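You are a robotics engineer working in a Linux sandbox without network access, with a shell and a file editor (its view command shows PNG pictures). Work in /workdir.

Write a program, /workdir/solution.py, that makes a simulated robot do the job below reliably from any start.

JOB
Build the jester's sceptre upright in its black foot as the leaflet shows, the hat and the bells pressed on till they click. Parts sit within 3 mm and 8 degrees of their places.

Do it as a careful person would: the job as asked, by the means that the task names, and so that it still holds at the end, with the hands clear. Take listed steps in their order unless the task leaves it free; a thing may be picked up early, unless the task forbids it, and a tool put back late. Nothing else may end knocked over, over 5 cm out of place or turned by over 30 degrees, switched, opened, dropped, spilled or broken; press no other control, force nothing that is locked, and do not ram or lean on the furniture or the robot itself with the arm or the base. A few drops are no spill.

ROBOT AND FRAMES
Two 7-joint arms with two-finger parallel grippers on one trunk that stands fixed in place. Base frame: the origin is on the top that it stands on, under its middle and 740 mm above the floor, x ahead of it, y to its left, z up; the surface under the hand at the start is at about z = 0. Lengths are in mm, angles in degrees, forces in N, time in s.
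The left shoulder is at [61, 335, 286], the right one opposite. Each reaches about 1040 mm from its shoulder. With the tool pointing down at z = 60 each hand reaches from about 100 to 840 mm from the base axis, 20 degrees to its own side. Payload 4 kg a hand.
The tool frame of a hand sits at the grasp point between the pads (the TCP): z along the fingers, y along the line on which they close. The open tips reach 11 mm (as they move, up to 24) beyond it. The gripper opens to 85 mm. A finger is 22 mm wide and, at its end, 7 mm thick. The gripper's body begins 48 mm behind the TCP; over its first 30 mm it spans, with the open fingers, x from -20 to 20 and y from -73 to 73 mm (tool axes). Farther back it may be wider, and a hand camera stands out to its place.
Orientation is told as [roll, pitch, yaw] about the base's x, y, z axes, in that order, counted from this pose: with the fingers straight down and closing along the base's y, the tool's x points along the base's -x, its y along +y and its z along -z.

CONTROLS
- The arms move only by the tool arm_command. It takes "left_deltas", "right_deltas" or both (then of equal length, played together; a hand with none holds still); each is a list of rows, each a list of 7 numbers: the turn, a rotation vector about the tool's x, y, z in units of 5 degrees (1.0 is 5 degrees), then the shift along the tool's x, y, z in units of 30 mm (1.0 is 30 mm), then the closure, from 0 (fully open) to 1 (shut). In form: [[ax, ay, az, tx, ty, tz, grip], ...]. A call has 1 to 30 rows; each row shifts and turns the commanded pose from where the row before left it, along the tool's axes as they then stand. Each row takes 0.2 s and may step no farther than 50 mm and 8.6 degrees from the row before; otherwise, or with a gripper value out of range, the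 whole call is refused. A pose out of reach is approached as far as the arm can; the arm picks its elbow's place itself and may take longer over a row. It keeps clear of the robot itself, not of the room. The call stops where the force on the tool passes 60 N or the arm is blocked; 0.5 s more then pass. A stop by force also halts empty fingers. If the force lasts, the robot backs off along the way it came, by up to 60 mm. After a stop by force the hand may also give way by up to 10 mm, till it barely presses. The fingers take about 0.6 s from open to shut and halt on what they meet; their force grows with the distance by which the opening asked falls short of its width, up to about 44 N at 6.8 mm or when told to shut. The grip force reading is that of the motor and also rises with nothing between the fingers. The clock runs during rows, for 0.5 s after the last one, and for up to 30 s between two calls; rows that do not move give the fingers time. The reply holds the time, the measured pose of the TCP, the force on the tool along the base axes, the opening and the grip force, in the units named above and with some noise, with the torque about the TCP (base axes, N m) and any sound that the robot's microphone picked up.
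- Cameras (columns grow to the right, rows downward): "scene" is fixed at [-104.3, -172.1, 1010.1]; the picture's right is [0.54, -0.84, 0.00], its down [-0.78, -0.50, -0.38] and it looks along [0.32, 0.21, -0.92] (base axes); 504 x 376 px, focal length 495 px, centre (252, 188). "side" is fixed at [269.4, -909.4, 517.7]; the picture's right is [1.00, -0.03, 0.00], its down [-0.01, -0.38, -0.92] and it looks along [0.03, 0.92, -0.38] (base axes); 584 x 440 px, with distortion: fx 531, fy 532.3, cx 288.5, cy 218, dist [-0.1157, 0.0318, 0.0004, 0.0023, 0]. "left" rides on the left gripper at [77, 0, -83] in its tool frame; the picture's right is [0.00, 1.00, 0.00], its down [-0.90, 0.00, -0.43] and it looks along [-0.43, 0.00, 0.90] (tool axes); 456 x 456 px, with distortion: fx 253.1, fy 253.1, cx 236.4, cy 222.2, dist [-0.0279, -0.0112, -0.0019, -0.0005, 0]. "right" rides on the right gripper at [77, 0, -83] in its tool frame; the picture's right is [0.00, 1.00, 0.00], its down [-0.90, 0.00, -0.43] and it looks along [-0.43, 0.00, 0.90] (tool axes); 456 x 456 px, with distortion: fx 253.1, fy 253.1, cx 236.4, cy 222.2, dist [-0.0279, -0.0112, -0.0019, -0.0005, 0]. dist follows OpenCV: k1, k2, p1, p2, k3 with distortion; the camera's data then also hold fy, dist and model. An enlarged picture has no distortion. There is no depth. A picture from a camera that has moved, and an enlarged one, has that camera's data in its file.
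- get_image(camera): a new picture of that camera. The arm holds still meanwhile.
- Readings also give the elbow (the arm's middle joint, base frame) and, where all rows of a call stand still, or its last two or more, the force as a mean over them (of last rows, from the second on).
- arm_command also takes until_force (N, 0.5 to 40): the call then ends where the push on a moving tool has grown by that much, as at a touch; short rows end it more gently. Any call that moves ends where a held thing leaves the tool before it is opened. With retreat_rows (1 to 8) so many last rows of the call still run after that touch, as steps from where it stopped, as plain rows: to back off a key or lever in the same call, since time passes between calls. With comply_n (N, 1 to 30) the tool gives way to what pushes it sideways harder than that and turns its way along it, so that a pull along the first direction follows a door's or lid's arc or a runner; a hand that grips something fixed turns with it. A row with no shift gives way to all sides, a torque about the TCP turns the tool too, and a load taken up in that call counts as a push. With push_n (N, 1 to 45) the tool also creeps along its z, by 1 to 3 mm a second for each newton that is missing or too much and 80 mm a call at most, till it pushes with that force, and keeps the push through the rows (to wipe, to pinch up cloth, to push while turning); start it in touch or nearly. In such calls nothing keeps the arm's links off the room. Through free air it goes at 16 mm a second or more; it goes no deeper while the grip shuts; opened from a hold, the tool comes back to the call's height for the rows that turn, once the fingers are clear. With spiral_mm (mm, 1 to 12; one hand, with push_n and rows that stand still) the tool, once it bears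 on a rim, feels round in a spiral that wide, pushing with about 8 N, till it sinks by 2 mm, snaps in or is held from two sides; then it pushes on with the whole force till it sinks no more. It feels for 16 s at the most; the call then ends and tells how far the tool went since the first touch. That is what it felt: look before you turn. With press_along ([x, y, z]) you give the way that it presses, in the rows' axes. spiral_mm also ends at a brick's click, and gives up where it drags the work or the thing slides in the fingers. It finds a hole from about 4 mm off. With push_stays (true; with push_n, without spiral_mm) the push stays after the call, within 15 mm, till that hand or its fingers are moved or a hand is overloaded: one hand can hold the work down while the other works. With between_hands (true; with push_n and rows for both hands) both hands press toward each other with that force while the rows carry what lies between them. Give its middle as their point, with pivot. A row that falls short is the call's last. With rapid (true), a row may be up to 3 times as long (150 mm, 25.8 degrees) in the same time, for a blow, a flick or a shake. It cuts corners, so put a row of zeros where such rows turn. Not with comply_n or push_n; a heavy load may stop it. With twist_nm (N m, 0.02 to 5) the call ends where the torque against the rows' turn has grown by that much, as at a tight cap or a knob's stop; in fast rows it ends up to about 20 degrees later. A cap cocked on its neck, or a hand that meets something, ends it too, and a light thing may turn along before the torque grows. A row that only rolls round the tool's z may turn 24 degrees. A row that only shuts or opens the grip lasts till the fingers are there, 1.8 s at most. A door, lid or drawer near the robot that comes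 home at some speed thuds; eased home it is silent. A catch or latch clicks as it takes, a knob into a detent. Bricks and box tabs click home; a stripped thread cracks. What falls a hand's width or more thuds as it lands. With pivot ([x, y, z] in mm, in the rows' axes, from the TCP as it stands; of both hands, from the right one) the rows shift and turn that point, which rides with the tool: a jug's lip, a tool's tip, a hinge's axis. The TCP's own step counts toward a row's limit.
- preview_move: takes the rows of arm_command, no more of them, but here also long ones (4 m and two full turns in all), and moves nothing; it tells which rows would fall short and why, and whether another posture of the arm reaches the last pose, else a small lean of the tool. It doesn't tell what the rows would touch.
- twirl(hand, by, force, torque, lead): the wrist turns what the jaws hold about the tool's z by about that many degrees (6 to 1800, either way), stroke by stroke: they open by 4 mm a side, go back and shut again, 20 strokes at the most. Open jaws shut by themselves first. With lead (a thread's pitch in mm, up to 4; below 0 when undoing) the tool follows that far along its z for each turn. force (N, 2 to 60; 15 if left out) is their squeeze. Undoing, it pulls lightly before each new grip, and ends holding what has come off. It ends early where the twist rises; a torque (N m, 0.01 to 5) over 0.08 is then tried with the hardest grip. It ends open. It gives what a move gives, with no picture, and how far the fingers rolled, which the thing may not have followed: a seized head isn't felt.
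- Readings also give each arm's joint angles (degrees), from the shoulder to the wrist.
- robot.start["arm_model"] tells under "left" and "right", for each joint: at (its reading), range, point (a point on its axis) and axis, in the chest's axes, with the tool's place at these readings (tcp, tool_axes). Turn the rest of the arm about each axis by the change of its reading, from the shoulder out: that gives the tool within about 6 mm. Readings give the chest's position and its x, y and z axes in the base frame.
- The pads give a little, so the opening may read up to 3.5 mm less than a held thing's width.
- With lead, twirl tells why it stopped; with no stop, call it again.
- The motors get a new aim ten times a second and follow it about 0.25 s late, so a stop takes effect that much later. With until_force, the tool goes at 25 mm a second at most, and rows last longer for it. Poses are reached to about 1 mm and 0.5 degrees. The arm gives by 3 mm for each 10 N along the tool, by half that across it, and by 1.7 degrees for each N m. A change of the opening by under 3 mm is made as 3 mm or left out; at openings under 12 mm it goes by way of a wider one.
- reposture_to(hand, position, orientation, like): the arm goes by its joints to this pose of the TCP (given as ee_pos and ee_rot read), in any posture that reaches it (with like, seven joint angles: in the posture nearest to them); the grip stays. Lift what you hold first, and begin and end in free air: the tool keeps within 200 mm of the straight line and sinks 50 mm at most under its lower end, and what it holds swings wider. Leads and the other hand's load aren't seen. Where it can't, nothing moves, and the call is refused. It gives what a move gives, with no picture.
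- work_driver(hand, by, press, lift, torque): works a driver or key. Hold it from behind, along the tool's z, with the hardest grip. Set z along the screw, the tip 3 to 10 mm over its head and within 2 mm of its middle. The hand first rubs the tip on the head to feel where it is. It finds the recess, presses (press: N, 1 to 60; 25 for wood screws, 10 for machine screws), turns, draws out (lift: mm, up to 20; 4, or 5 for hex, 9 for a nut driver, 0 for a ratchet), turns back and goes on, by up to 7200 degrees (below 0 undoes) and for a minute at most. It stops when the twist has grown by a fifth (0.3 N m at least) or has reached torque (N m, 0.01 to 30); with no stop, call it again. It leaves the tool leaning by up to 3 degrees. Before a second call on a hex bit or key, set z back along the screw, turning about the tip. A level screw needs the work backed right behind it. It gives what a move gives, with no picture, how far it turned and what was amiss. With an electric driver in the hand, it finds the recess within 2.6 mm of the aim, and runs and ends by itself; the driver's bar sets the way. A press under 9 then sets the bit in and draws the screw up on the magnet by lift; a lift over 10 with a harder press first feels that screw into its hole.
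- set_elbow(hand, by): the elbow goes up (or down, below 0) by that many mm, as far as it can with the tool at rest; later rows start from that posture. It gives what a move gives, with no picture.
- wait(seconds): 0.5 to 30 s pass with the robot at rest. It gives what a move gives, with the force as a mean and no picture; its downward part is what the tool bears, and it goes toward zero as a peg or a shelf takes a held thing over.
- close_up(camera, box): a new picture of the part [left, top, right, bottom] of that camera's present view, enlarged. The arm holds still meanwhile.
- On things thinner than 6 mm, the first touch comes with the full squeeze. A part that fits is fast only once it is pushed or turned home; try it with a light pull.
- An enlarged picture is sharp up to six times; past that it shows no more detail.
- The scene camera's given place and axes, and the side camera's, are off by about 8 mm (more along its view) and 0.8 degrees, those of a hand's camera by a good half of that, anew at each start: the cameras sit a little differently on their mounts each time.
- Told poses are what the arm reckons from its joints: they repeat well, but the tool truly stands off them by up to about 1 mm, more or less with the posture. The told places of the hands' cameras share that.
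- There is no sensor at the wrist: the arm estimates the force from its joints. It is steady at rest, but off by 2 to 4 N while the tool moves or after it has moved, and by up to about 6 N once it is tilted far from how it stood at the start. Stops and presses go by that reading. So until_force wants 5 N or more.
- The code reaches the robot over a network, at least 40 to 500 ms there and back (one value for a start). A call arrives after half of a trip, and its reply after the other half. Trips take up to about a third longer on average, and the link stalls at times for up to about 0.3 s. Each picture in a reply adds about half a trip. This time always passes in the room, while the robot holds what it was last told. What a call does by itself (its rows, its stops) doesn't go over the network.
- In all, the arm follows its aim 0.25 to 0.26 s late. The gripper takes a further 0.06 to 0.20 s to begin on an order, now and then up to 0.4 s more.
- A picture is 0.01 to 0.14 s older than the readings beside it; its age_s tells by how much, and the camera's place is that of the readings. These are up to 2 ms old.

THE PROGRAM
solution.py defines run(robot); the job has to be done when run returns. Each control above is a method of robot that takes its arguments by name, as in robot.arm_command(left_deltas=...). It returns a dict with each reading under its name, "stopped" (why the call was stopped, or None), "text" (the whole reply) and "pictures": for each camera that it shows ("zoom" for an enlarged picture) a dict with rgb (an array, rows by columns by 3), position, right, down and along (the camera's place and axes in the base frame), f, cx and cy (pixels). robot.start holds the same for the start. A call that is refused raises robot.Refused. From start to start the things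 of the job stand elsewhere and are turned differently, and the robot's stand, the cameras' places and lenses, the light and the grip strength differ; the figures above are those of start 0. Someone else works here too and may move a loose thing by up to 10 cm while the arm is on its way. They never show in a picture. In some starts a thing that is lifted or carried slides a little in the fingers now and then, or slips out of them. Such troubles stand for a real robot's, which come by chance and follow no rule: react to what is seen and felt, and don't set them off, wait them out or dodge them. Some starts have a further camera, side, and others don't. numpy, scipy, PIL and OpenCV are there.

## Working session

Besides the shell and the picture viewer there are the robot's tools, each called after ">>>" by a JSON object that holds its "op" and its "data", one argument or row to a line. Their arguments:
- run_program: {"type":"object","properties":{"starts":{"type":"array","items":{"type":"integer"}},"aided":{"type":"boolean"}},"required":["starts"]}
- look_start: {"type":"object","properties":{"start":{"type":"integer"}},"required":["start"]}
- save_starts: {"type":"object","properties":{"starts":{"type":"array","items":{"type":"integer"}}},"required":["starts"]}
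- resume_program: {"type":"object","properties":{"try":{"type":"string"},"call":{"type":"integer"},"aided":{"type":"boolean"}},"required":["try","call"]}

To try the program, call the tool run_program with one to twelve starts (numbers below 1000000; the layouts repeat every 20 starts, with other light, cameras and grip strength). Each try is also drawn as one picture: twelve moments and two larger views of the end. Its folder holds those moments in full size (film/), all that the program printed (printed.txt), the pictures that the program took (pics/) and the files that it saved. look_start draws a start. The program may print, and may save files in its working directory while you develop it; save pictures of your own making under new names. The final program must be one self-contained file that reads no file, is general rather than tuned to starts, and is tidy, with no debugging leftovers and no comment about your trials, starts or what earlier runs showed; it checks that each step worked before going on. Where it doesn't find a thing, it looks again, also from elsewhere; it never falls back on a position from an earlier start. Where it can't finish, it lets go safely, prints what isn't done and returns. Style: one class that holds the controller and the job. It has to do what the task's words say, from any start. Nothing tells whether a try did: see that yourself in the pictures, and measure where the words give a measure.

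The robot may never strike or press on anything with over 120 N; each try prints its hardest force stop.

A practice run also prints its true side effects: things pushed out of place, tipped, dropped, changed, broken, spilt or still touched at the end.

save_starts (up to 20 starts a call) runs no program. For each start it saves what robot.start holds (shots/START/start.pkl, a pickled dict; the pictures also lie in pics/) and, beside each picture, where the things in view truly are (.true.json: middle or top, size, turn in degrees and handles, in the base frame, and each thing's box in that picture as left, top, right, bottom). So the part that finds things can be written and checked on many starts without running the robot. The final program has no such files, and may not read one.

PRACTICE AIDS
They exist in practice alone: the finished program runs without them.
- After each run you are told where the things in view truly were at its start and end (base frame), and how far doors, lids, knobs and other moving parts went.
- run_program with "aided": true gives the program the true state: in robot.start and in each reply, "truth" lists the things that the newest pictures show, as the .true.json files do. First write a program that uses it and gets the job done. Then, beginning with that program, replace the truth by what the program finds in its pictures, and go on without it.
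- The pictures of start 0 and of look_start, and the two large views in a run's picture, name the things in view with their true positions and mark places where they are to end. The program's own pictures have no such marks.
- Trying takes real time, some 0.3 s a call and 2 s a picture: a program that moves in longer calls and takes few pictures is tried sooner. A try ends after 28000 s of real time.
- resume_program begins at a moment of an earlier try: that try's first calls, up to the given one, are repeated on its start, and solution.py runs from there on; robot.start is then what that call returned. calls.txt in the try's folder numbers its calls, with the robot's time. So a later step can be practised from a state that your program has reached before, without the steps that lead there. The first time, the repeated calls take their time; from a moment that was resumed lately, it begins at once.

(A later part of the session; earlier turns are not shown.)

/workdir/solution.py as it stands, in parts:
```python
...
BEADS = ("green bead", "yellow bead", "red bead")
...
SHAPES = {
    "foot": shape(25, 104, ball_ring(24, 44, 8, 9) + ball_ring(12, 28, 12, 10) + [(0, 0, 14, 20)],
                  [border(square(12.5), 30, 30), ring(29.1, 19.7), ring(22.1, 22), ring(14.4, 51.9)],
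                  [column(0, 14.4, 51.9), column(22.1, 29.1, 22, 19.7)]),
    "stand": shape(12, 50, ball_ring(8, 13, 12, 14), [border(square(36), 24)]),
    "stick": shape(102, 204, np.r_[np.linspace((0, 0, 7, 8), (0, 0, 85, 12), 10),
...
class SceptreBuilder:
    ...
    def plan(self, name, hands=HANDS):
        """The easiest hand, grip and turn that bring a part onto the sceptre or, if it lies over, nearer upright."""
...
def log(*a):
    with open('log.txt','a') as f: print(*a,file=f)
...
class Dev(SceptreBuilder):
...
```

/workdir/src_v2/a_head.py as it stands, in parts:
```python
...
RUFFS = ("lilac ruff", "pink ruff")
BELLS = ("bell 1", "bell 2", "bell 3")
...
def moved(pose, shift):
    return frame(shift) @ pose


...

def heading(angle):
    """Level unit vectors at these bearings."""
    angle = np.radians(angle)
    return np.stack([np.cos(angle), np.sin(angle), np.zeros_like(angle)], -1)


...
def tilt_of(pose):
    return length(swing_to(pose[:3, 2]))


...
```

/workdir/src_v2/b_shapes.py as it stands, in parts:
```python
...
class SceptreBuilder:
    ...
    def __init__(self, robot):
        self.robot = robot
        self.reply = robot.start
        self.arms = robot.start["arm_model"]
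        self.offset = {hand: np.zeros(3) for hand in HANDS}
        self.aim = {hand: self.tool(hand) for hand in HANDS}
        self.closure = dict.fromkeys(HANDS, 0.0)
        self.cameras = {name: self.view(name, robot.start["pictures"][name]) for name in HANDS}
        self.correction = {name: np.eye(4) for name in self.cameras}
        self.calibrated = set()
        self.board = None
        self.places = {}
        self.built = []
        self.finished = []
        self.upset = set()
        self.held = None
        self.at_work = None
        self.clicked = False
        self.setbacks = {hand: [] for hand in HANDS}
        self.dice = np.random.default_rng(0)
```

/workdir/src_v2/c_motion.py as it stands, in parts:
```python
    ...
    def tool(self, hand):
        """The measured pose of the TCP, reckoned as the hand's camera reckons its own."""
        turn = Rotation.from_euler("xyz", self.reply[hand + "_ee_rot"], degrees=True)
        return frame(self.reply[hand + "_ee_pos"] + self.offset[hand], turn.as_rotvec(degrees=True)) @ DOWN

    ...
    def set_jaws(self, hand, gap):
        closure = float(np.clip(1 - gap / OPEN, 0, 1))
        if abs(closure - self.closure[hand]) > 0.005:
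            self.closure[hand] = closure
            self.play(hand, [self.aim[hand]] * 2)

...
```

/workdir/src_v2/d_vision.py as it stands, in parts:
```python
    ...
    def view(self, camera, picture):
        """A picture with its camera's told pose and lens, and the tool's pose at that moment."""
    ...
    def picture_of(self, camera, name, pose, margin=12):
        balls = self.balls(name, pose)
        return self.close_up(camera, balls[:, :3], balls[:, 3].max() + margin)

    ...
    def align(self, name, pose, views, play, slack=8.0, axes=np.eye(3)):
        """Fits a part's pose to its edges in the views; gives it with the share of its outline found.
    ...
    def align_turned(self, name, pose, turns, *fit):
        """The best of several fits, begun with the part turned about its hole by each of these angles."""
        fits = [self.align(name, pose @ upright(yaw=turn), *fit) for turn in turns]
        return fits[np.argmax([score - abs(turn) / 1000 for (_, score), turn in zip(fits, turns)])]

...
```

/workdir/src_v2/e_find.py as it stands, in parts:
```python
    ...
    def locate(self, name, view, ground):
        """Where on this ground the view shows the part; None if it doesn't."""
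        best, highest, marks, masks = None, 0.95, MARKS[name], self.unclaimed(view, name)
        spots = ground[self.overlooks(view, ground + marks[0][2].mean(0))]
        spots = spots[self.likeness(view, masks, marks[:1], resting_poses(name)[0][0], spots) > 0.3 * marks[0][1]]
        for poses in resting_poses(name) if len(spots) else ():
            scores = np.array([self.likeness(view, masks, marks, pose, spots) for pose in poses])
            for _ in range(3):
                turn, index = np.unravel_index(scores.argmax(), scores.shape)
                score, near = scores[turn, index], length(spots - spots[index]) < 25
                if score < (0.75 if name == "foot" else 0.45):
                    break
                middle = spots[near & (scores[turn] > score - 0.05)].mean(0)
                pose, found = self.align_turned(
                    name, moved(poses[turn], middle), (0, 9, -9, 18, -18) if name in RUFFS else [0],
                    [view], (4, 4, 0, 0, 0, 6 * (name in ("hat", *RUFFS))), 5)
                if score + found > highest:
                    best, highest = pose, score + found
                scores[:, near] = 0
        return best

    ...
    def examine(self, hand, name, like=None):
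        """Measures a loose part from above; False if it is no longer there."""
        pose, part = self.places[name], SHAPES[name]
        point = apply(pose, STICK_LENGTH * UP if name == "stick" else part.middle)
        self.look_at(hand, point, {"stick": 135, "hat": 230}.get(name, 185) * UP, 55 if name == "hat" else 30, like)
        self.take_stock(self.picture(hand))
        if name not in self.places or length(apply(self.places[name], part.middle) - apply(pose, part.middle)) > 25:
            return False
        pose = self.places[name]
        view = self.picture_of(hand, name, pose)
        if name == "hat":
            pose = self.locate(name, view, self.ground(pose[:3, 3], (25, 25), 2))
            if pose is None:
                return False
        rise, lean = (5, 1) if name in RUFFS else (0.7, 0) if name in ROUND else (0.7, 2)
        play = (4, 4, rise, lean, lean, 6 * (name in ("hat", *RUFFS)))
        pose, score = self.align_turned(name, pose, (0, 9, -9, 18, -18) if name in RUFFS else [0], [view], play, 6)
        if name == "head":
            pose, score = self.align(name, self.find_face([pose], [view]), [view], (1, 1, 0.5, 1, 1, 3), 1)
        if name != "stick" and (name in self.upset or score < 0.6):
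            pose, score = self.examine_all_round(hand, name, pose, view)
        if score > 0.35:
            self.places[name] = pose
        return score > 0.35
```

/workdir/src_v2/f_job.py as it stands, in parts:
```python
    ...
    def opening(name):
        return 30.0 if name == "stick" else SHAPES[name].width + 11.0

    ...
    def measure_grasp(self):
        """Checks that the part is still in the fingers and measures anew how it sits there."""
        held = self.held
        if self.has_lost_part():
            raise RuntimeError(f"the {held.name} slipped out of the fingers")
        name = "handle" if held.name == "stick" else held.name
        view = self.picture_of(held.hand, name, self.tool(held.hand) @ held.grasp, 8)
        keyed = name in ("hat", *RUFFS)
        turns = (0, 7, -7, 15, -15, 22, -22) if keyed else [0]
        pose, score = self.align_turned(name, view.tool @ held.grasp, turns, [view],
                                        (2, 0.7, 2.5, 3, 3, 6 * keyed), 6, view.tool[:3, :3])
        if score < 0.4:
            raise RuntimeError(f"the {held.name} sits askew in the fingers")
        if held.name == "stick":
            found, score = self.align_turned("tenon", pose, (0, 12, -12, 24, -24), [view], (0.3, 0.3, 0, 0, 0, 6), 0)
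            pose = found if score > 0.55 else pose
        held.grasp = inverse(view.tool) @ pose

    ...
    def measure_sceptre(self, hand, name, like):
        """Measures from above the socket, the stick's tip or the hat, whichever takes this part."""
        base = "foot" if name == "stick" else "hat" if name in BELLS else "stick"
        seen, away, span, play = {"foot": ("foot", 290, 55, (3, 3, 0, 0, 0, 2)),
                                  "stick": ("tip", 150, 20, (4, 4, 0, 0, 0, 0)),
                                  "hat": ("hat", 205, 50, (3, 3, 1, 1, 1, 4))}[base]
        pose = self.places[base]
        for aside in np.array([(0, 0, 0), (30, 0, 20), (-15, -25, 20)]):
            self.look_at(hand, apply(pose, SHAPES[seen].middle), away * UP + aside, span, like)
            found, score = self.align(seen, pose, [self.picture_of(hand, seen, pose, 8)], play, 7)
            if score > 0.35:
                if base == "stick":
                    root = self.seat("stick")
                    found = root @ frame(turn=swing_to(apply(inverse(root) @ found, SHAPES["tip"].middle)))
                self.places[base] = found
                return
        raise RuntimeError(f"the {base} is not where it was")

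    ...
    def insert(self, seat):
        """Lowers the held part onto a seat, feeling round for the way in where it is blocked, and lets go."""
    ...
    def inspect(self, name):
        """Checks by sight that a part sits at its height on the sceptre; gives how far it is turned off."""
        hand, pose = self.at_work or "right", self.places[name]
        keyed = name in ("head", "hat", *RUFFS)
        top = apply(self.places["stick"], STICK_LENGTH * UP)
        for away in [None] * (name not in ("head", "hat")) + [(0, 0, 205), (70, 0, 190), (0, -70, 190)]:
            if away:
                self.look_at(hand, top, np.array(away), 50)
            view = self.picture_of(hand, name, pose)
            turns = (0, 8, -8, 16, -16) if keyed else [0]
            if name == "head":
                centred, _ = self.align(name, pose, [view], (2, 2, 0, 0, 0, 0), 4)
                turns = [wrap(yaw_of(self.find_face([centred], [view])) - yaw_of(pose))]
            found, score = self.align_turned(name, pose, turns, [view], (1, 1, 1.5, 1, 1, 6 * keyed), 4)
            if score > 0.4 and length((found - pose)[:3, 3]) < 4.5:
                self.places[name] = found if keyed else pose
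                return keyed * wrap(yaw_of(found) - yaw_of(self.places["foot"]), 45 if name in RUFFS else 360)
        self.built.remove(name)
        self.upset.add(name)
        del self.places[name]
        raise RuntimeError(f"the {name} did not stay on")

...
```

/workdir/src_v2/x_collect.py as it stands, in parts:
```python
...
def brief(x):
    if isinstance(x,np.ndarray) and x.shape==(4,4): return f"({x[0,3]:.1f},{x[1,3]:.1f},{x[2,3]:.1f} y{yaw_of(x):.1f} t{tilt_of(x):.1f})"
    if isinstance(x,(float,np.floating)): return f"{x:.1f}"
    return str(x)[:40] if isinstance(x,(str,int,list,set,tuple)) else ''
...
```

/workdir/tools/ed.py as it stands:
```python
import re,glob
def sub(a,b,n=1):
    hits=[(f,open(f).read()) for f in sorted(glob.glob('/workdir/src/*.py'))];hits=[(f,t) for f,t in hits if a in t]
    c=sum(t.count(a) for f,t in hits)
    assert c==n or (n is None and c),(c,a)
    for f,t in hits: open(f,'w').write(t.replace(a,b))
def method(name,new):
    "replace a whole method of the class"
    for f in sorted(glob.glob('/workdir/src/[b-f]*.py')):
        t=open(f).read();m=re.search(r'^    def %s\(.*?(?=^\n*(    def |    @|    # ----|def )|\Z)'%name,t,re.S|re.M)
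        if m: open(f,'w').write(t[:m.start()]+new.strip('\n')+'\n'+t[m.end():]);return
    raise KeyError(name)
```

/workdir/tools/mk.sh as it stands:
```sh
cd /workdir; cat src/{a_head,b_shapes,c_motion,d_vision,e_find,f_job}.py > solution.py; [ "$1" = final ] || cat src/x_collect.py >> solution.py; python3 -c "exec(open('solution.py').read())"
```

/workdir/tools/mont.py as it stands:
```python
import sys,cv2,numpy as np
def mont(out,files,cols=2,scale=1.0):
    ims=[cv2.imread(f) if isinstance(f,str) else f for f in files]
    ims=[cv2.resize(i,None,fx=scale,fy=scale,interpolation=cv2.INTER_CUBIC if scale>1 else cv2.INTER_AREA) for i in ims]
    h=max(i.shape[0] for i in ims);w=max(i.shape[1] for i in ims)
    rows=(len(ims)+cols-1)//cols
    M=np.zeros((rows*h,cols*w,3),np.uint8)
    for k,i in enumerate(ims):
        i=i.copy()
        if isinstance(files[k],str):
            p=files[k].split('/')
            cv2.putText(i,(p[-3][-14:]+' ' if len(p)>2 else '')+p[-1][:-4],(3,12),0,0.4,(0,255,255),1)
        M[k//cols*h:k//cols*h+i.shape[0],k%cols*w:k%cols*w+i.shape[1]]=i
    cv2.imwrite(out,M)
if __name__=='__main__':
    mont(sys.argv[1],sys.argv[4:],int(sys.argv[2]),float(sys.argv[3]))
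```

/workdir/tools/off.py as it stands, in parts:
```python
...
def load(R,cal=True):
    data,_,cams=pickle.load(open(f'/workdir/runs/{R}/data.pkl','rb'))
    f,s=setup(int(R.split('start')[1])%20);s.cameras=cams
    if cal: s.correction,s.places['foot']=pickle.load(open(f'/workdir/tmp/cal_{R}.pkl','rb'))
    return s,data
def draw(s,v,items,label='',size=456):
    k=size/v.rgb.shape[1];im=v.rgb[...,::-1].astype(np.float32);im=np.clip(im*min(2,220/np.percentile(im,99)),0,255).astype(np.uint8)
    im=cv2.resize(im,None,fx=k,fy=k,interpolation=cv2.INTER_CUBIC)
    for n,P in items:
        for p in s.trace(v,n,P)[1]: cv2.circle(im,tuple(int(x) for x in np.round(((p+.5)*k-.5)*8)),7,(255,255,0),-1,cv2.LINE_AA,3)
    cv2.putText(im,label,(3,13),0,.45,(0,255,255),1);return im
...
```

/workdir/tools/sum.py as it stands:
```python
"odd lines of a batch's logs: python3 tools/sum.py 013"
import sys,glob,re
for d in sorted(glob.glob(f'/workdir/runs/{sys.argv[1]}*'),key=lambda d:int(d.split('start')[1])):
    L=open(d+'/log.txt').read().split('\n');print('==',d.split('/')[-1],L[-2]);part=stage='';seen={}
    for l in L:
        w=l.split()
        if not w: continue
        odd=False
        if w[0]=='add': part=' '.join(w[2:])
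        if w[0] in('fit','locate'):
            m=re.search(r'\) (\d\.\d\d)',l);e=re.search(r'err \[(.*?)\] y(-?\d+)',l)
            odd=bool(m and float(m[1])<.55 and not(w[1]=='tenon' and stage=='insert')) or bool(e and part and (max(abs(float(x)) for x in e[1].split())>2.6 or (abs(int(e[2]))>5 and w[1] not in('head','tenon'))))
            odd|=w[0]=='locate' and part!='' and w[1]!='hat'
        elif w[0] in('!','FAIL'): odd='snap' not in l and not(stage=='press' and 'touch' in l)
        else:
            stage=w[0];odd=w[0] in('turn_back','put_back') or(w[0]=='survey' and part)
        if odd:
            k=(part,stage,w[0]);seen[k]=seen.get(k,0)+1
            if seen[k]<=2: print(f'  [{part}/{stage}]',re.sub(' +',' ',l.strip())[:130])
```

View /workdir/runs/022_start104/film.png

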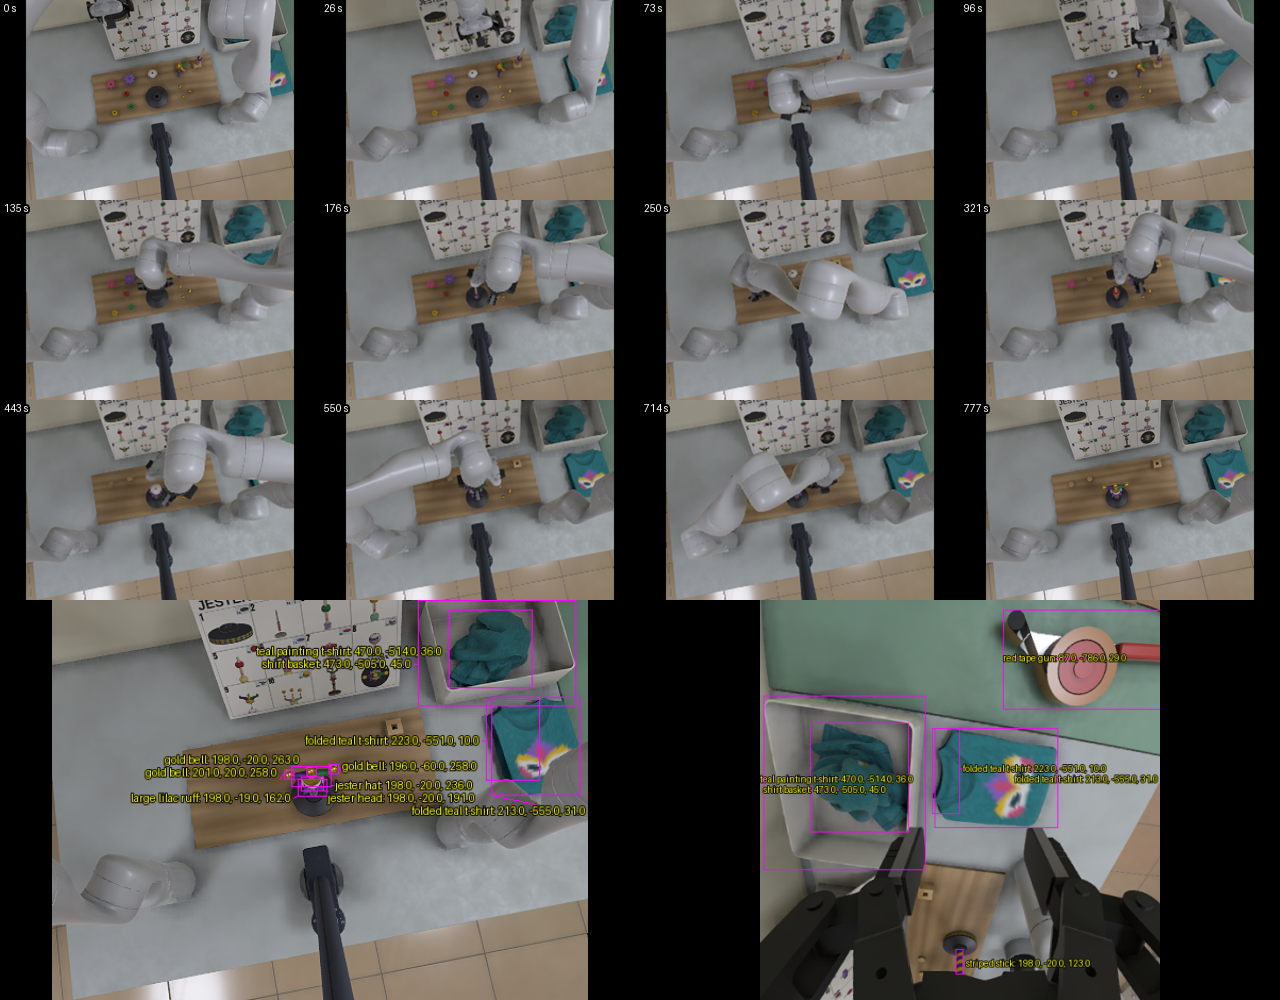

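```bash
cd /workdir && export OMP_NUM_THREADS=1 OPENBLAS_NUM_THREADS=1; sed -i "s/odd=w\[0\] in('turn_back','put_back')/odd=w[0] in('turn_back',)/" tools/sum.py; awk '/add #.* lilac/{c=1} /add #.* pink/{c=0} c==1' runs/022_start106/log.txt | cut -c1-200; sed -n 262,272p runs/022_start106/calls.txt; cat > tmp/t3.py <<'EOF'
exec(open('/workdir/tools/off.py').read())
ims=[]
for R,idx in (('022_start104',(85,86,87)),('022_start110',(89,90)),('022_start106',(35,))):
    s,data=load(R,False)
    for i in idx:
        d=data[i];s.correction=d[5];v=d[2]
        n='hat' if '106' not in R else 'yellow bead'
        P=data[i+1][4][n] if n=='hat' else v.tool@d[6]
        ims.append(draw(s,v,[(n,P)],f'{R} {i} {v.camera}'))
cv2.imwrite('tmp/a.png',np.vstack([np.hstack(ims[:3]),np.hstack(ims[3:])]))
EOF
python3 tmp/t3.py
```

```text
 add #225 lilac ruff
  examine #226 right lilac ruff (357.4,140.6,35.4 y-134.9 t180.0)
    fit lilac ruff 60 (357.1,140.7,19.5 y0.1 t0.0) 1.00 
    fit lilac ruff 61 (357.4,140.6,19.5 y0.1 t0.0) 0.99 
  grip #233 lilac ruff  right 5 0 [ 557.   58.   36.    0.    0. -180.]
    fit lilac ruff 62 (357.7,140.7,80.2 y0.1 t0.4) 0.97 
  measure_sceptre #243 right lilac ruff (247.2,30.2,174.6 y-42.0 t179.4)
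    fit tip 63 (247.3,30.5,21.0 y0.2 t0.1) 0.71 
  insert #246 (247.5,30.6,158.3 y0.2 t0.0)
    fit lilac ruff 64 (247.6,29.5,245.0 y0.2 t0.5) 0.96 
    fit lilac ruff 65 (247.7,30.1,232.5 y0.2 t0.3) 0.98 
    fit lilac ruff 66 (247.5,30.7,165.4 y5.7 t0.2) 0.86 
  let_go #260 (247.5,30.6,158.3 y0.2 t0.0) 59.6 (247.5,30.7,165.4 y5.6 t0.2) 57.6
  inspect #262 lilac ruff
    fit lilac ruff 67 (247.5,30.9,158.3 y7.2 t0.0) 0.86 
  turn_back #263 lilac ruff 7.0
  inspect #267 lilac ruff
    fit lilac ruff 68 (247.6,30.7,158.6 y7.2 t0.0) 0.85 
  turn_back #268 lilac ruff 7.0
  inspect #282 lilac ruff
    fit lilac ruff 69 (247.2,30.6,158.6 y1.0 t0.0) 0.86 
  put_back #283
262 336.4 s arm_command
263 336.5 s close_up
264 336.9 s preview_move
265 338.2 s arm_command
266 342.9 s arm_command
267 345.4 s arm_command
268 345.5 s close_up
269 345.9 s preview_move
270 347.1 s arm_command
271 351.6 s arm_command
272 352.6 s arm_command
```

View /workdir/tmp/a.png

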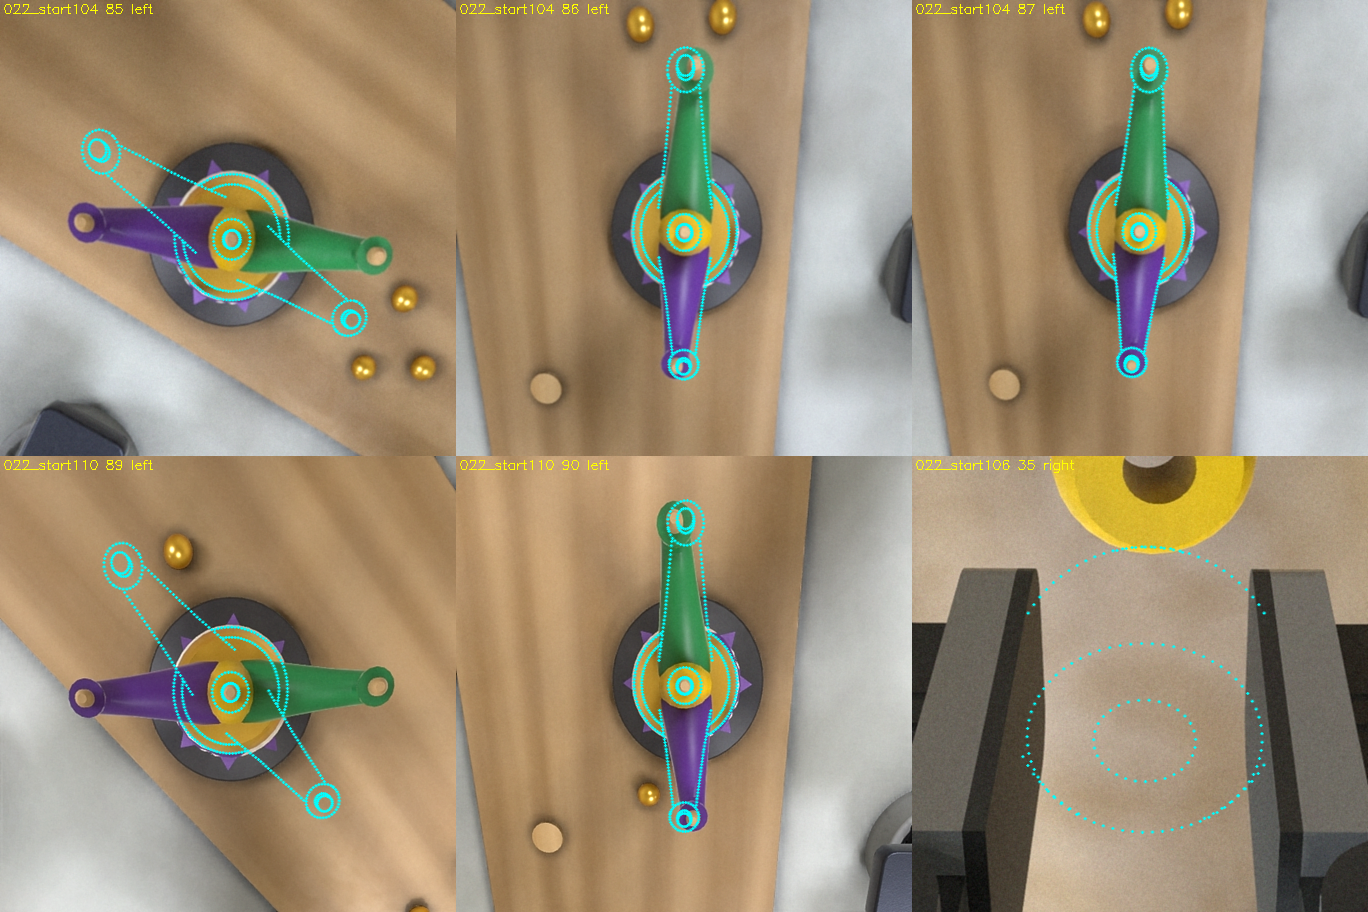

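```bash
cd /workdir && export OMP_NUM_THREADS=1 OPENBLAS_NUM_THREADS=1 && cat > tmp/e7.py <<'EOF'
import sys;sys.path.insert(0,'/workdir/tools')
from ed import *
sub('''def heading(angle):
''','''def fan(span, step=3):
    """Evenly spaced angles to either side of zero."""
    return range(-span, span + 1, step)


def heading(angle):
''')
sub('''        turns = (0, 7, -7, 15, -15, 22, -22) if keyed else [0]
        pose, score = self.align_turned(name, view.tool @ held.grasp, turns, [view],
''','''        pose, score = self.align_turned(name, view.tool @ held.grasp, fan(24 * keyed), [view],
''')
sub('(0, 12, -12, 24, -24)','fan(24, 12)')
sub('turns = (0, 8, -8, 16, -16) if keyed else [0]','turns = fan(21 * keyed)')
sub('name, moved(poses[turn], middle), (0, 9, -9, 18, -18) if name in RUFFS else [0],','name, moved(poses[turn], middle), fan(18 * (name in RUFFS), 9),')
sub('''        play = (4, 4, rise, lean, lean, 6 * (name in ("hat", *RUFFS)))
        pose, score = self.align_turned(name, pose, (0, 9, -9, 18, -18) if name in RUFFS else [0], [view], play, 6)
''','''        play = (4, 4, rise, lean, lean, 6 * (name in ("hat", *RUFFS)))
        turns = fan(21 if name in RUFFS else 6 if name == "hat" and tilt_of(pose) < 45 else 0)
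        pose, score = self.align_turned(name, pose, turns, [view], play, 6)
''')
sub('''            found, score = self.align(seen, pose, [self.picture_of(hand, seen, pose, 8)], play, 7)
''','''            view = self.picture_of(hand, seen, pose, 8)
            found, score = self.align_turned(seen, pose, fan(6 * (base == "hat")), [view], play, 7)
''')
sub('''            self.held = None
            del self.places[held.name]
''','''            self.held = None
            del self.places[held.name]
            self.set_jaws(held.hand, self.opening(held.name))
''')
EOF
grep -c "def fan" src/a_head.py; python3 tmp/e7.py && bash tools/mk.sh final && python3 tools/lint.py
cat > tmp/t4.py <<'EOF'
exec(open('/workdir/tools/off.py').read())
for st in (104,110,103,106,100):
    s,data=load(f'022_start{st}',False)
    for i,d in enumerate(data):
        s.correction=d[5];v=d[2];out=[]
        if d[0]=='inspect' and 'hat' in d[4] and d[4]['hat'][2,3]>200 and all(d[4][b][2,3]<100 for b in BELLS if b in d[4]):
            for T in((0,8,-8,16,-16),fan(21)):
                t=time.time();P,sc=s.align_turned('hat',d[4]['hat'],T,[v],(1,1,1.5,1,1,6),4);out+=[brief(P),round(sc,2)]
        elif d[0] in('grip','insert') and d[1] in('hat',*RUFFS):
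            for T in((0,7,-7,15,-15,22,-22),fan(24)):
                t=time.time();P,sc=s.align_turned(d[1],v.tool@d[6],T,[v],(2,.7,2.5,3,3,6),6,v.tool[:3,:3]);out+=[brief(P),round(sc,2)]
            if abs(out[1]-out[3])<.02: out=[]
        if out: print(st,i,d[0],d[1],*out,f'{time.time()-t:.1f}s')
EOF
python3 tmp/t4.py
```

```text
0
undefined attrs set() unused {'build', '__init__'}
unused globals set()
mount undefined {'trouble'} unused set()
persist undefined {'trouble'} unused set()
104 85 inspect None (196.3,-21.5,212.1 y29.0 t0.3) 0.48 (196.3,-21.6,212.2 y25.1 t0.3) 0.86 2.7s
104 86 inspect None (196.1,-21.6,212.3 y-0.2 t0.2) 0.4 (196.0,-21.7,212.4 y-4.0 t0.3) 0.81 2.8s
104 87 inspect None (196.1,-21.6,211.6 y-3.9 t0.3) 0.81 (196.1,-21.6,211.6 y-3.9 t0.3) 0.81 2.8s
110 89 inspect None (197.9,-118.1,212.2 y44.9 t0.1) 0.43 (197.9,-118.1,212.1 y48.8 t0.1) 0.83 2.8s
110 90 inspect None (197.8,-118.1,212.3 y4.4 t0.2) 0.85 (197.8,-118.1,212.3 y4.4 t0.2) 0.85 2.8s
110 91 inspect None (197.7,-118.3,212.3 y0.3 t0.2) 0.88 (197.7,-118.3,212.3 y0.3 t0.2) 0.88 2.8s
110 92 inspect None (197.8,-118.6,211.4 y0.1 t0.2) 0.9 (197.8,-118.6,211.4 y0.1 t0.2) 0.9 2.8s
103 86 inspect None (299.0,30.3,212.3 y76.0 t0.2) 0.88 (299.0,30.3,212.3 y76.0 t0.2) 0.88 2.8s
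103 87 inspect None (299.0,30.3,212.1 y5.8 t0.3) 0.88 (299.0,30.3,212.1 y5.8 t0.3) 0.88 2.8s
103 88 inspect None (299.0,30.4,212.3 y-0.1 t0.3) 0.87 (299.0,30.4,212.3 y-0.1 t0.3) 0.87 2.8s
103 89 inspect None (299.3,30.4,212.2 y-0.1 t0.4) 0.87 (299.3,30.4,212.2 y-0.1 t0.4) 0.87 2.8s
106 96 inspect None (246.8,30.3,212.1 y0.1 t0.1) 0.87 (246.8,30.3,212.1 y0.1 t0.1) 0.87 2.8s
106 97 inspect None (246.9,30.3,212.1 y0.1 t0.1) 0.88 (246.9,30.3,212.1 y0.1 t0.1) 0.88 2.7s
100 90 inspect None (197.2,-20.5,212.4 y38.3 t0.1) 0.86 (197.2,-20.5,212.4 y38.3 t0.1) 0.86 2.8s
100 91 inspect None (197.4,-20.2,212.4 y0.1 t0.2) 0.83 (197.4,-20.2,212.4 y0.1 t0.2) 0.83 2.8s
100 92 inspect None (197.0,-20.3,211.4 y0.1 t0.2) 0.85 (197.0,-20.3,211.4 y0.1 t0.2) 0.85 2.8s
```

```bash
cd /workdir && rm -rf src_v3 && cp -r src src_v3 && cat > tmp/drop.py <<'EOF'

_grip=Dev.grip
def grip(s,name,plan):
    _grip(s,name,plan)
    if not hasattr(s,'drops'):
        r=np.random.default_rng(int(abs(s.correction['left'].sum())*1e6))
        s.drops={str(r.choice(RUFFS)),str(r.choice(['head','hat'])),str(r.choice(BELLS+BEADS[:1]))}
    if name in s.drops:
        s.drops.remove(name);log('FAIL (practice drop)',name);s.set_jaws(plan.hand,SHAPES[name].width+5);s.set_jaws(plan.hand,0)
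Dev.grip=grip
EOF
bash tools/mk.sh && cat tmp/drop.py >> solution.py
```

```text
(no output)
```

>>> {"op": "run_program", "data": {
  "starts": [12,13,14,15,16,17],
  "aided": true
}}

```text
start 12: the program ran to its end; ended at 900 s after 646 calls; force stops 0; side effects: none; picture: runs/023_start12/film.png
truly, at the start (base frame, mm): striped stick middle [318.0, -235.0, 117.0], turned -90.0 degrees; green bead middle [154.0, 88.0, 19.0], turned -117.0 degrees; yellow bead middle [224.0, 68.0, 19.0], turned 154.0 degrees; red bead middle [176.0, 170.0, 19.0], turned 54.0 degrees; large lilac ruff middle [308.0, 90.0, 23.0], turned -90.0 degrees; small pink ruff middle [298.0, 180.0, 23.0], turned -90.0 degrees; jester head middle [308.0, -20.0, 30.0], turned -90.0 degrees; jester hat middle [275.0, -203.0, 23.0], turned 81.0 degrees; gold bell middle [163.0, -132.0, 19.0], turned -76.0 degrees; gold bell middle [198.0, -106.0, 19.0], turned 114.0 degrees; gold bell middle [155.0, -200.0, 19.0], turned 47.0 degrees; sceptre leaflet middle [519.0, 12.0, 133.0], turned -94.0 degrees; sceptre work board middle [243.0, -20.0, 18.0], turned -90.0 degrees; iron foot middle [198.0, -20.0, 26.0], turned -90.0 degrees; teal painting t-shirt middle [470.0, -514.0, 36.0], its own corners (two of the hem, then the upper outer ends) [[549.0, -510.0, 5.0], [477.0, -518.0, 5.0], [421.0, -416.0, 5.0], [525.0, -591.0, 5.0]], the middle of its top edge [386.0, -491.0, 9.0], 20% lying open; shirt basket middle [473.0, -505.0, 45.0], turned 90.0 degrees
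truly, at the end (base frame, mm): striped stick middle [198.0, -20.0, 123.0], turned -90.0 degrees; green bead middle [198.0, -20.0, 119.0], turned -117.0 degrees; yellow bead middle [197.0, -19.0, 134.0], turned 157.0 degrees; red bead middle [198.0, -20.0, 150.0], turned 50.0 degrees; large lilac ruff middle [198.0, -20.0, 162.0], turned -90.0 degrees; small pink ruff middle [198.0, -20.0, 169.0], turned -90.0 degrees; jester head middle [198.0, -20.0, 191.0], turned -90.0 degrees; jester hat middle [198.0, -20.0, 236.0], turned -90.0 degrees; gold bell middle [197.0, 20.0, 258.0], turned -76.0 degrees; gold bell middle [198.0, -20.0, 263.0], turned 116.0 degrees; gold bell middle [198.0, -60.0, 258.0], turned 32.0 degrees; folded teal t-shirt middle [213.0, -555.0, 31.0], turned -89.0 degrees; folded teal t-shirt middle [223.0, -551.0, 10.0], turned -91.0 degrees; red tape gun middle [87.0, -786.0, 29.0], turned 10.0 degrees; teal painting t-shirt middle [470.0, -514.0, 36.0], its own corners (two of the hem, then the upper outer ends) [[549.0, -510.0, 5.0], [477.0, -518.0, 5.0], [421.0, -416.0, 5.0], [525.0, -591.0, 5.0]], the middle of its top edge [386.0, -491.0, 9.0], 20% lying open; shirt basket middle [473.0, -505.0, 45.0], turned 90.0 degrees
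Trouble: the green bead slipped out of the fingers
Trouble: the lilac ruff slipped out of the fingers
Trouble: the head slipped out of the fingers
The sceptre is built.

start 13: the program ran to its end; ended at 974 s after 643 calls; force stops 0; side effects: none; picture: runs/023_start13/film.png
truly, at the start (base frame, mm): striped stick middle [418.0, -285.0, 117.0], turned -90.0 degrees; green bead middle [281.0, 54.0, 19.0], turned -126.0 degrees; yellow bead middle [321.0, 111.0, 19.0], turned 155.0 degrees; red bead middle [341.0, 67.0, 19.0], turned -90.0 degrees; large lilac ruff middle [408.0, 40.0, 23.0], turned -90.0 degrees; small pink ruff middle [398.0, 130.0, 23.0], turned -90.0 degrees; jester head middle [432.0, -40.0, 30.0], turned 101.0 degrees; jester hat middle [350.0, -187.0, 23.0], turned -108.0 degrees; gold bell middle [330.0, -276.0, 19.0], turned 89.0 degrees; gold bell middle [279.0, -171.0, 19.0], turned -61.0 degrees; gold bell middle [273.0, -278.0, 19.0], turned 57.0 degrees; sceptre leaflet middle [606.0, -17.0, 133.0], turned -95.0 degrees; teal painting t-shirt middle [570.0, -564.0, 36.0], its own corners (two of the hem, then the upper outer ends) [[649.0, -559.0, 5.0], [577.0, -568.0, 5.0], [521.0, -466.0, 5.0], [625.0, -641.0, 5.0]], the middle of its top edge [486.0, -541.0, 9.0], 20% lying open; folded teal t-shirt middle [313.0, -605.0, 31.0], turned -89.0 degrees; shirt basket middle [573.0, -555.0, 45.0], turned 90.0 degrees; folded teal t-shirt middle [323.0, -601.0, 10.0], turned -91.0 degrees
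truly, at the end (base frame, mm): striped stick middle [298.0, -70.0, 123.0], turned -90.0 degrees; green bead middle [297.0, -70.0, 119.0], turned -124.0 degrees; yellow bead middle [298.0, -70.0, 134.0], turned 153.0 degrees; red bead middle [298.0, -70.0, 150.0], turned -91.0 degrees; large lilac ruff middle [298.0, -70.0, 162.0], turned -91.0 degrees; small pink ruff middle [298.0, -70.0, 169.0], turned -90.0 degrees; jester head middle [298.0, -70.0, 191.0], turned -89.0 degrees; jester hat middle [298.0, -70.0, 236.0], turned -90.0 degrees; gold bell middle [298.0, -70.0, 263.0], turned 89.0 degrees; gold bell middle [298.0, -110.0, 258.0], turned -59.0 degrees; gold bell middle [298.0, -30.0, 258.0], turned 43.0 degrees; folded teal t-shirt middle [313.0, -605.0, 31.0], turned -89.0 degrees; folded teal t-shirt middle [323.0, -601.0, 10.0], turned -91.0 degrees; red tape gun middle [187.0, -836.0, 29.0], turned 10.0 degrees; teal painting t-shirt middle [570.0, -564.0, 36.0], its own corners (two of the hem, then the upper outer ends) [[649.0, -559.0, 5.0], [577.0, -568.0, 5.0], [521.0, -466.0, 5.0], [625.0, -641.0, 5.0]], the middle of its top edge [486.0, -541.0, 9.0], 20% lying open
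Trouble: the lilac ruff slipped out of the fingers
Trouble: the hat slipped out of the fingers
Trouble: the bell 2 slipped out of the fingers
The sceptre is built.

start 14: the program ran to its end; ended at 879 s after 652 calls; force stops 0; side effects: none; picture: runs/023_start14/film.png
truly, at the start (base frame, mm): striped stick middle [318.0, -335.0, 117.0], turned -90.0 degrees; green bead middle [169.0, -11.0, 19.0], turned 28.0 degrees; yellow bead middle [207.0, 72.0, 19.0], turned 60.0 degrees; red bead middle [241.0, 17.0, 19.0], turned -90.0 degrees; large lilac ruff middle [308.0, -10.0, 23.0], turned -90.0 degrees; small pink ruff middle [298.0, 80.0, 23.0], turned -90.0 degrees; jester head middle [323.0, -115.0, 30.0], turned 30.0 degrees; jester hat middle [310.0, -239.0, 23.0], turned -63.0 degrees; gold bell middle [239.0, -43.0, 19.0], turned -126.0 degrees; gold bell middle [247.0, -233.0, 19.0], turned 172.0 degrees; gold bell middle [188.0, -252.0, 19.0], turned -32.0 degrees; sceptre leaflet middle [514.0, -97.0, 133.0], turned -90.0 degrees; teal painting t-shirt middle [470.0, -614.0, 36.0], its own corners (two of the hem, then the upper outer ends) [[549.0, -610.0, 5.0], [477.0, -618.0, 5.0], [421.0, -516.0, 5.0], [525.0, -691.0, 5.0]], the middle of its top edge [386.0, -591.0, 9.0], 20% lying open; shirt basket middle [473.0, -605.0, 45.0], turned 90.0 degrees; folded teal t-shirt middle [213.0, -655.0, 31.0], turned -89.0 degrees; folded teal t-shirt middle [223.0, -651.0, 10.0], turned -91.0 degrees
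truly, at the end (base frame, mm): striped stick middle [198.0, -120.0, 123.0], turned -90.0 degrees; green bead middle [198.0, -120.0, 119.0], turned 23.0 degrees; yellow bead middle [198.0, -120.0, 134.0], turned 69.0 degrees; red bead middle [198.0, -119.0, 150.0], turned -84.0 degrees; large lilac ruff middle [198.0, -120.0, 162.0], turned -90.0 degrees; small pink ruff middle [198.0, -119.0, 169.0], turned -90.0 degrees; jester head middle [199.0, -120.0, 191.0], turned -92.0 degrees; jester hat middle [198.0, -120.0, 236.0], turned -90.0 degrees; gold bell middle [198.0, -160.0, 258.0], turned -88.0 degrees; gold bell middle [199.0, -80.0, 258.0], turned -128.0 degrees; gold bell middle [198.0, -120.0, 263.0], turned -32.0 degrees; folded teal t-shirt middle [213.0, -655.0, 31.0], turned -89.0 degrees; folded teal t-shirt middle [223.0, -651.0, 10.0], turned -91.0 degrees; teal painting t-shirt middle [470.0, -614.0, 36.0], its own corners (two of the hem, then the upper outer ends) [[549.0, -610.0, 5.0], [477.0, -618.0, 5.0], [421.0, -516.0, 5.0], [525.0, -691.0, 5.0]], the middle of its top edge [386.0, -591.0, 9.0], 20% lying open; shirt basket middle [473.0, -605.0, 45.0], turned 90.0 degrees; red tape gun middle [87.0, -886.0, 29.0], turned 10.0 degrees
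Trouble: the lilac ruff slipped out of the fingers
Trouble: the head slipped out of the fingers
Trouble: the bell 3 slipped out of the fingers
The sceptre is built.

start 15: the program ran to its end; ended at 1327 s after 900 calls; force stops 0; side effects: none; picture: runs/023_start15/film.png
truly, at the start (base frame, mm): striped stick middle [418.0, -335.0, 117.0], turned -90.0 degrees; green bead middle [381.0, -71.0, 19.0], turned -8.0 degrees; yellow bead middle [315.0, 71.0, 19.0], turned -36.0 degrees; red bead middle [341.0, 17.0, 19.0], turned -90.0 degrees; large lilac ruff middle [408.0, -10.0, 23.0], turned -90.0 degrees; small pink ruff middle [398.0, 80.0, 23.0], turned -90.0 degrees; jester head middle [408.0, -120.0, 30.0], turned -90.0 degrees; jester hat middle [427.0, -213.0, 23.0], turned 34.0 degrees; gold bell middle [255.0, -299.0, 19.0], turned 57.0 degrees; gold bell middle [340.0, -264.0, 19.0], turned -77.0 degrees; gold bell middle [305.0, -303.0, 19.0], turned 26.0 degrees; sceptre leaflet middle [617.0, -122.0, 133.0], turned -86.0 degrees; teal painting t-shirt middle [570.0, -614.0, 36.0], its own corners (two of the hem, then the upper outer ends) [[649.0, -610.0, 5.0], [577.0, -618.0, 5.0], [521.0, -516.0, 5.0], [625.0, -691.0, 5.0]], the middle of its top edge [486.0, -591.0, 9.0], 20% lying open; shirt basket middle [573.0, -605.0, 45.0], turned 90.0 degrees; sceptre work board middle [343.0, -120.0, 18.0], turned -90.0 degrees; iron foot middle [298.0, -120.0, 26.0], turned -90.0 degrees
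truly, at the end (base frame, mm): striped stick middle [298.0, -120.0, 123.0], turned -90.0 degrees; green bead middle [298.0, -120.0, 119.0], turned -13.0 degrees; yellow bead middle [298.0, -119.0, 134.0], turned -31.0 degrees; red bead middle [298.0, -120.0, 150.0], turned -89.0 degrees; large lilac ruff middle [299.0, -120.0, 162.0], turned 135.0 degrees; small pink ruff middle [299.0, -120.0, 169.0], turned -90.0 degrees; jester head middle [298.0, -119.0, 191.0], turned -90.0 degrees; jester hat middle [298.0, -120.0, 236.0], turned -90.0 degrees; gold bell middle [298.0, -160.0, 258.0], turned -5.0 degrees; gold bell middle [298.0, -120.0, 263.0], turned -78.0 degrees; gold bell middle [298.0, -80.0, 258.0], turned -69.0 degrees; folded teal t-shirt middle [313.0, -655.0, 31.0], turned -89.0 degrees; folded teal t-shirt middle [323.0, -651.0, 10.0], turned -91.0 degrees; red tape gun middle [187.0, -886.0, 29.0], turned 10.0 degrees; teal painting t-shirt middle [570.0, -614.0, 36.0], its own corners (two of the hem, then the upper outer ends) [[649.0, -610.0, 5.0], [577.0, -618.0, 5.0], [521.0, -516.0, 5.0], [625.0, -691.0, 5.0]], the middle of its top edge [486.0, -591.0, 9.0], 20% lying open; shirt basket middle [573.0, -605.0, 45.0], turned 90.0 degrees
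Trouble: the lilac ruff slipped out of the fingers
Trouble: the head slipped out of the fingers
Trouble: the bell 2 sits askew in the fingers
Trouble: the bell 3 slipped out of the fingers
Trouble: the bell 3 sits askew in the fingers
The sceptre is built.

start 16: the program ran to its end; ended at 900 s after 625 calls; force stops 0; side effects: none; picture: runs/023_start16/film.png
truly, at the start (base frame, mm): striped stick middle [418.0, -285.0, 117.0], turned -90.0 degrees; green bead middle [263.0, 37.0, 19.0], turned -55.0 degrees; yellow bead middle [275.0, 127.0, 19.0], turned 14.0 degrees; red bead middle [344.0, 39.0, 19.0], turned -55.0 degrees; large lilac ruff middle [408.0, 40.0, 23.0], turned -90.0 degrees; small pink ruff middle [398.0, 130.0, 23.0], turned -90.0 degrees; jester head middle [408.0, -70.0, 30.0], turned -90.0 degrees; jester hat middle [381.0, -157.0, 23.0], turned -86.0 degrees; gold bell middle [286.0, -218.0, 19.0], turned 25.0 degrees; gold bell middle [344.0, -205.0, 19.0], turned -115.0 degrees; gold bell middle [253.0, -277.0, 19.0], turned 17.0 degrees; teal painting t-shirt middle [570.0, -564.0, 36.0], its own corners (two of the hem, then the upper outer ends) [[649.0, -559.0, 5.0], [577.0, -568.0, 5.0], [521.0, -466.0, 5.0], [625.0, -641.0, 5.0]], the middle of its top edge [486.0, -541.0, 9.0], 20% lying open; shirt basket middle [573.0, -555.0, 45.0], turned 90.0 degrees; sceptre leaflet middle [632.0, -109.0, 133.0], turned -90.0 degrees; folded teal t-shirt middle [313.0, -605.0, 31.0], turned -89.0 degrees; folded teal t-shirt middle [323.0, -601.0, 10.0], turned -91.0 degrees
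truly, at the end (base frame, mm): striped stick middle [298.0, -70.0, 123.0], turned -90.0 degrees; green bead middle [298.0, -70.0, 119.0], turned -59.0 degrees; yellow bead middle [298.0, -69.0, 134.0], turned 24.0 degrees; red bead middle [298.0, -70.0, 150.0], turned -53.0 degrees; large lilac ruff middle [298.0, -69.0, 162.0], turned -90.0 degrees; small pink ruff middle [298.0, -69.0, 169.0], turned -89.0 degrees; jester head middle [298.0, -69.0, 191.0], turned -91.0 degrees; jester hat middle [298.0, -70.0, 236.0], turned -90.0 degrees; gold bell middle [298.0, -70.0, 263.0], turned 24.0 degrees; gold bell middle [298.0, -110.0, 258.0], turned -116.0 degrees; gold bell middle [298.0, -30.0, 258.0], turned 19.0 degrees; folded teal t-shirt middle [313.0, -605.0, 31.0], turned -89.0 degrees; folded teal t-shirt middle [323.0, -601.0, 10.0], turned -91.0 degrees; red tape gun middle [187.0, -836.0, 29.0], turned 10.0 degrees; teal painting t-shirt middle [570.0, -564.0, 36.0], its own corners (two of the hem, then the upper outer ends) [[649.0, -559.0, 5.0], [577.0, -568.0, 5.0], [521.0, -466.0, 5.0], [625.0, -641.0, 5.0]], the middle of its top edge [486.0, -541.0, 9.0], 20% lying open
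Trouble: the lilac ruff slipped out of the fingers
Trouble: the head slipped out of the fingers
Trouble: the bell 2 slipped out of the fingers
The sceptre is built.

start 17: the program ran to its end; ended at 1575 s after 1001 calls; force stops 0; side effects: none; picture: runs/023_start17/film.png
truly, at the start (base frame, mm): striped stick middle [418.0, -235.0, 117.0], turned -90.0 degrees; green bead middle [391.0, 10.0, 19.0], turned 85.0 degrees; yellow bead middle [288.0, 150.0, 19.0], turned -90.0 degrees; red bead middle [341.0, 117.0, 19.0], turned -90.0 degrees; large lilac ruff middle [408.0, 90.0, 23.0], turned -90.0 degrees; small pink ruff middle [398.0, 180.0, 23.0], turned -90.0 degrees; jester head middle [421.0, -54.0, 30.0], turned 31.0 degrees; jester hat middle [419.0, -142.0, 23.0], turned -7.0 degrees; gold bell middle [279.0, 189.0, 19.0], turned 127.0 degrees; gold bell middle [378.0, -220.0, 19.0], turned 103.0 degrees; gold bell middle [341.0, -104.0, 19.0], turned 62.0 degrees; sceptre leaflet middle [606.0, -69.0, 133.0], turned -93.0 degrees; sceptre work board middle [343.0, -20.0, 18.0], turned -90.0 degrees; iron foot middle [298.0, -20.0, 26.0], turned -90.0 degrees
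truly, at the end (base frame, mm): striped stick middle [298.0, -20.0, 123.0], turned -90.0 degrees; green bead middle [298.0, -20.0, 119.0], turned 83.0 degrees; yellow bead middle [298.0, -20.0, 134.0], turned -85.0 degrees; red bead middle [299.0, -20.0, 150.0], turned -86.0 degrees; large lilac ruff middle [298.0, -19.0, 162.0], turned -90.0 degrees; small pink ruff middle [298.0, -19.0, 169.0], turned -90.0 degrees; jester head middle [298.0, -19.0, 191.0], turned -89.0 degrees; jester hat middle [298.0, -20.0, 237.0], turned -90.0 degrees; gold bell middle [299.0, -60.0, 259.0], turned 113.0 degrees; gold bell middle [298.0, -20.0, 264.0], turned 103.0 degrees; gold bell middle [298.0, 20.0, 259.0], turned -135.0 degrees; folded teal t-shirt middle [313.0, -555.0, 31.0], turned -89.0 degrees; folded teal t-shirt middle [323.0, -551.0, 10.0], turned -91.0 degrees; red tape gun middle [187.0, -786.0, 29.0], turned 10.0 degrees
Trouble: the pink ruff slipped out of the fingers
Trouble: the hat slipped out of the fingers
Trouble: the bell 2 slipped out of the fingers
Trouble: the left hand was stopped on its way
The sceptre is built.
```

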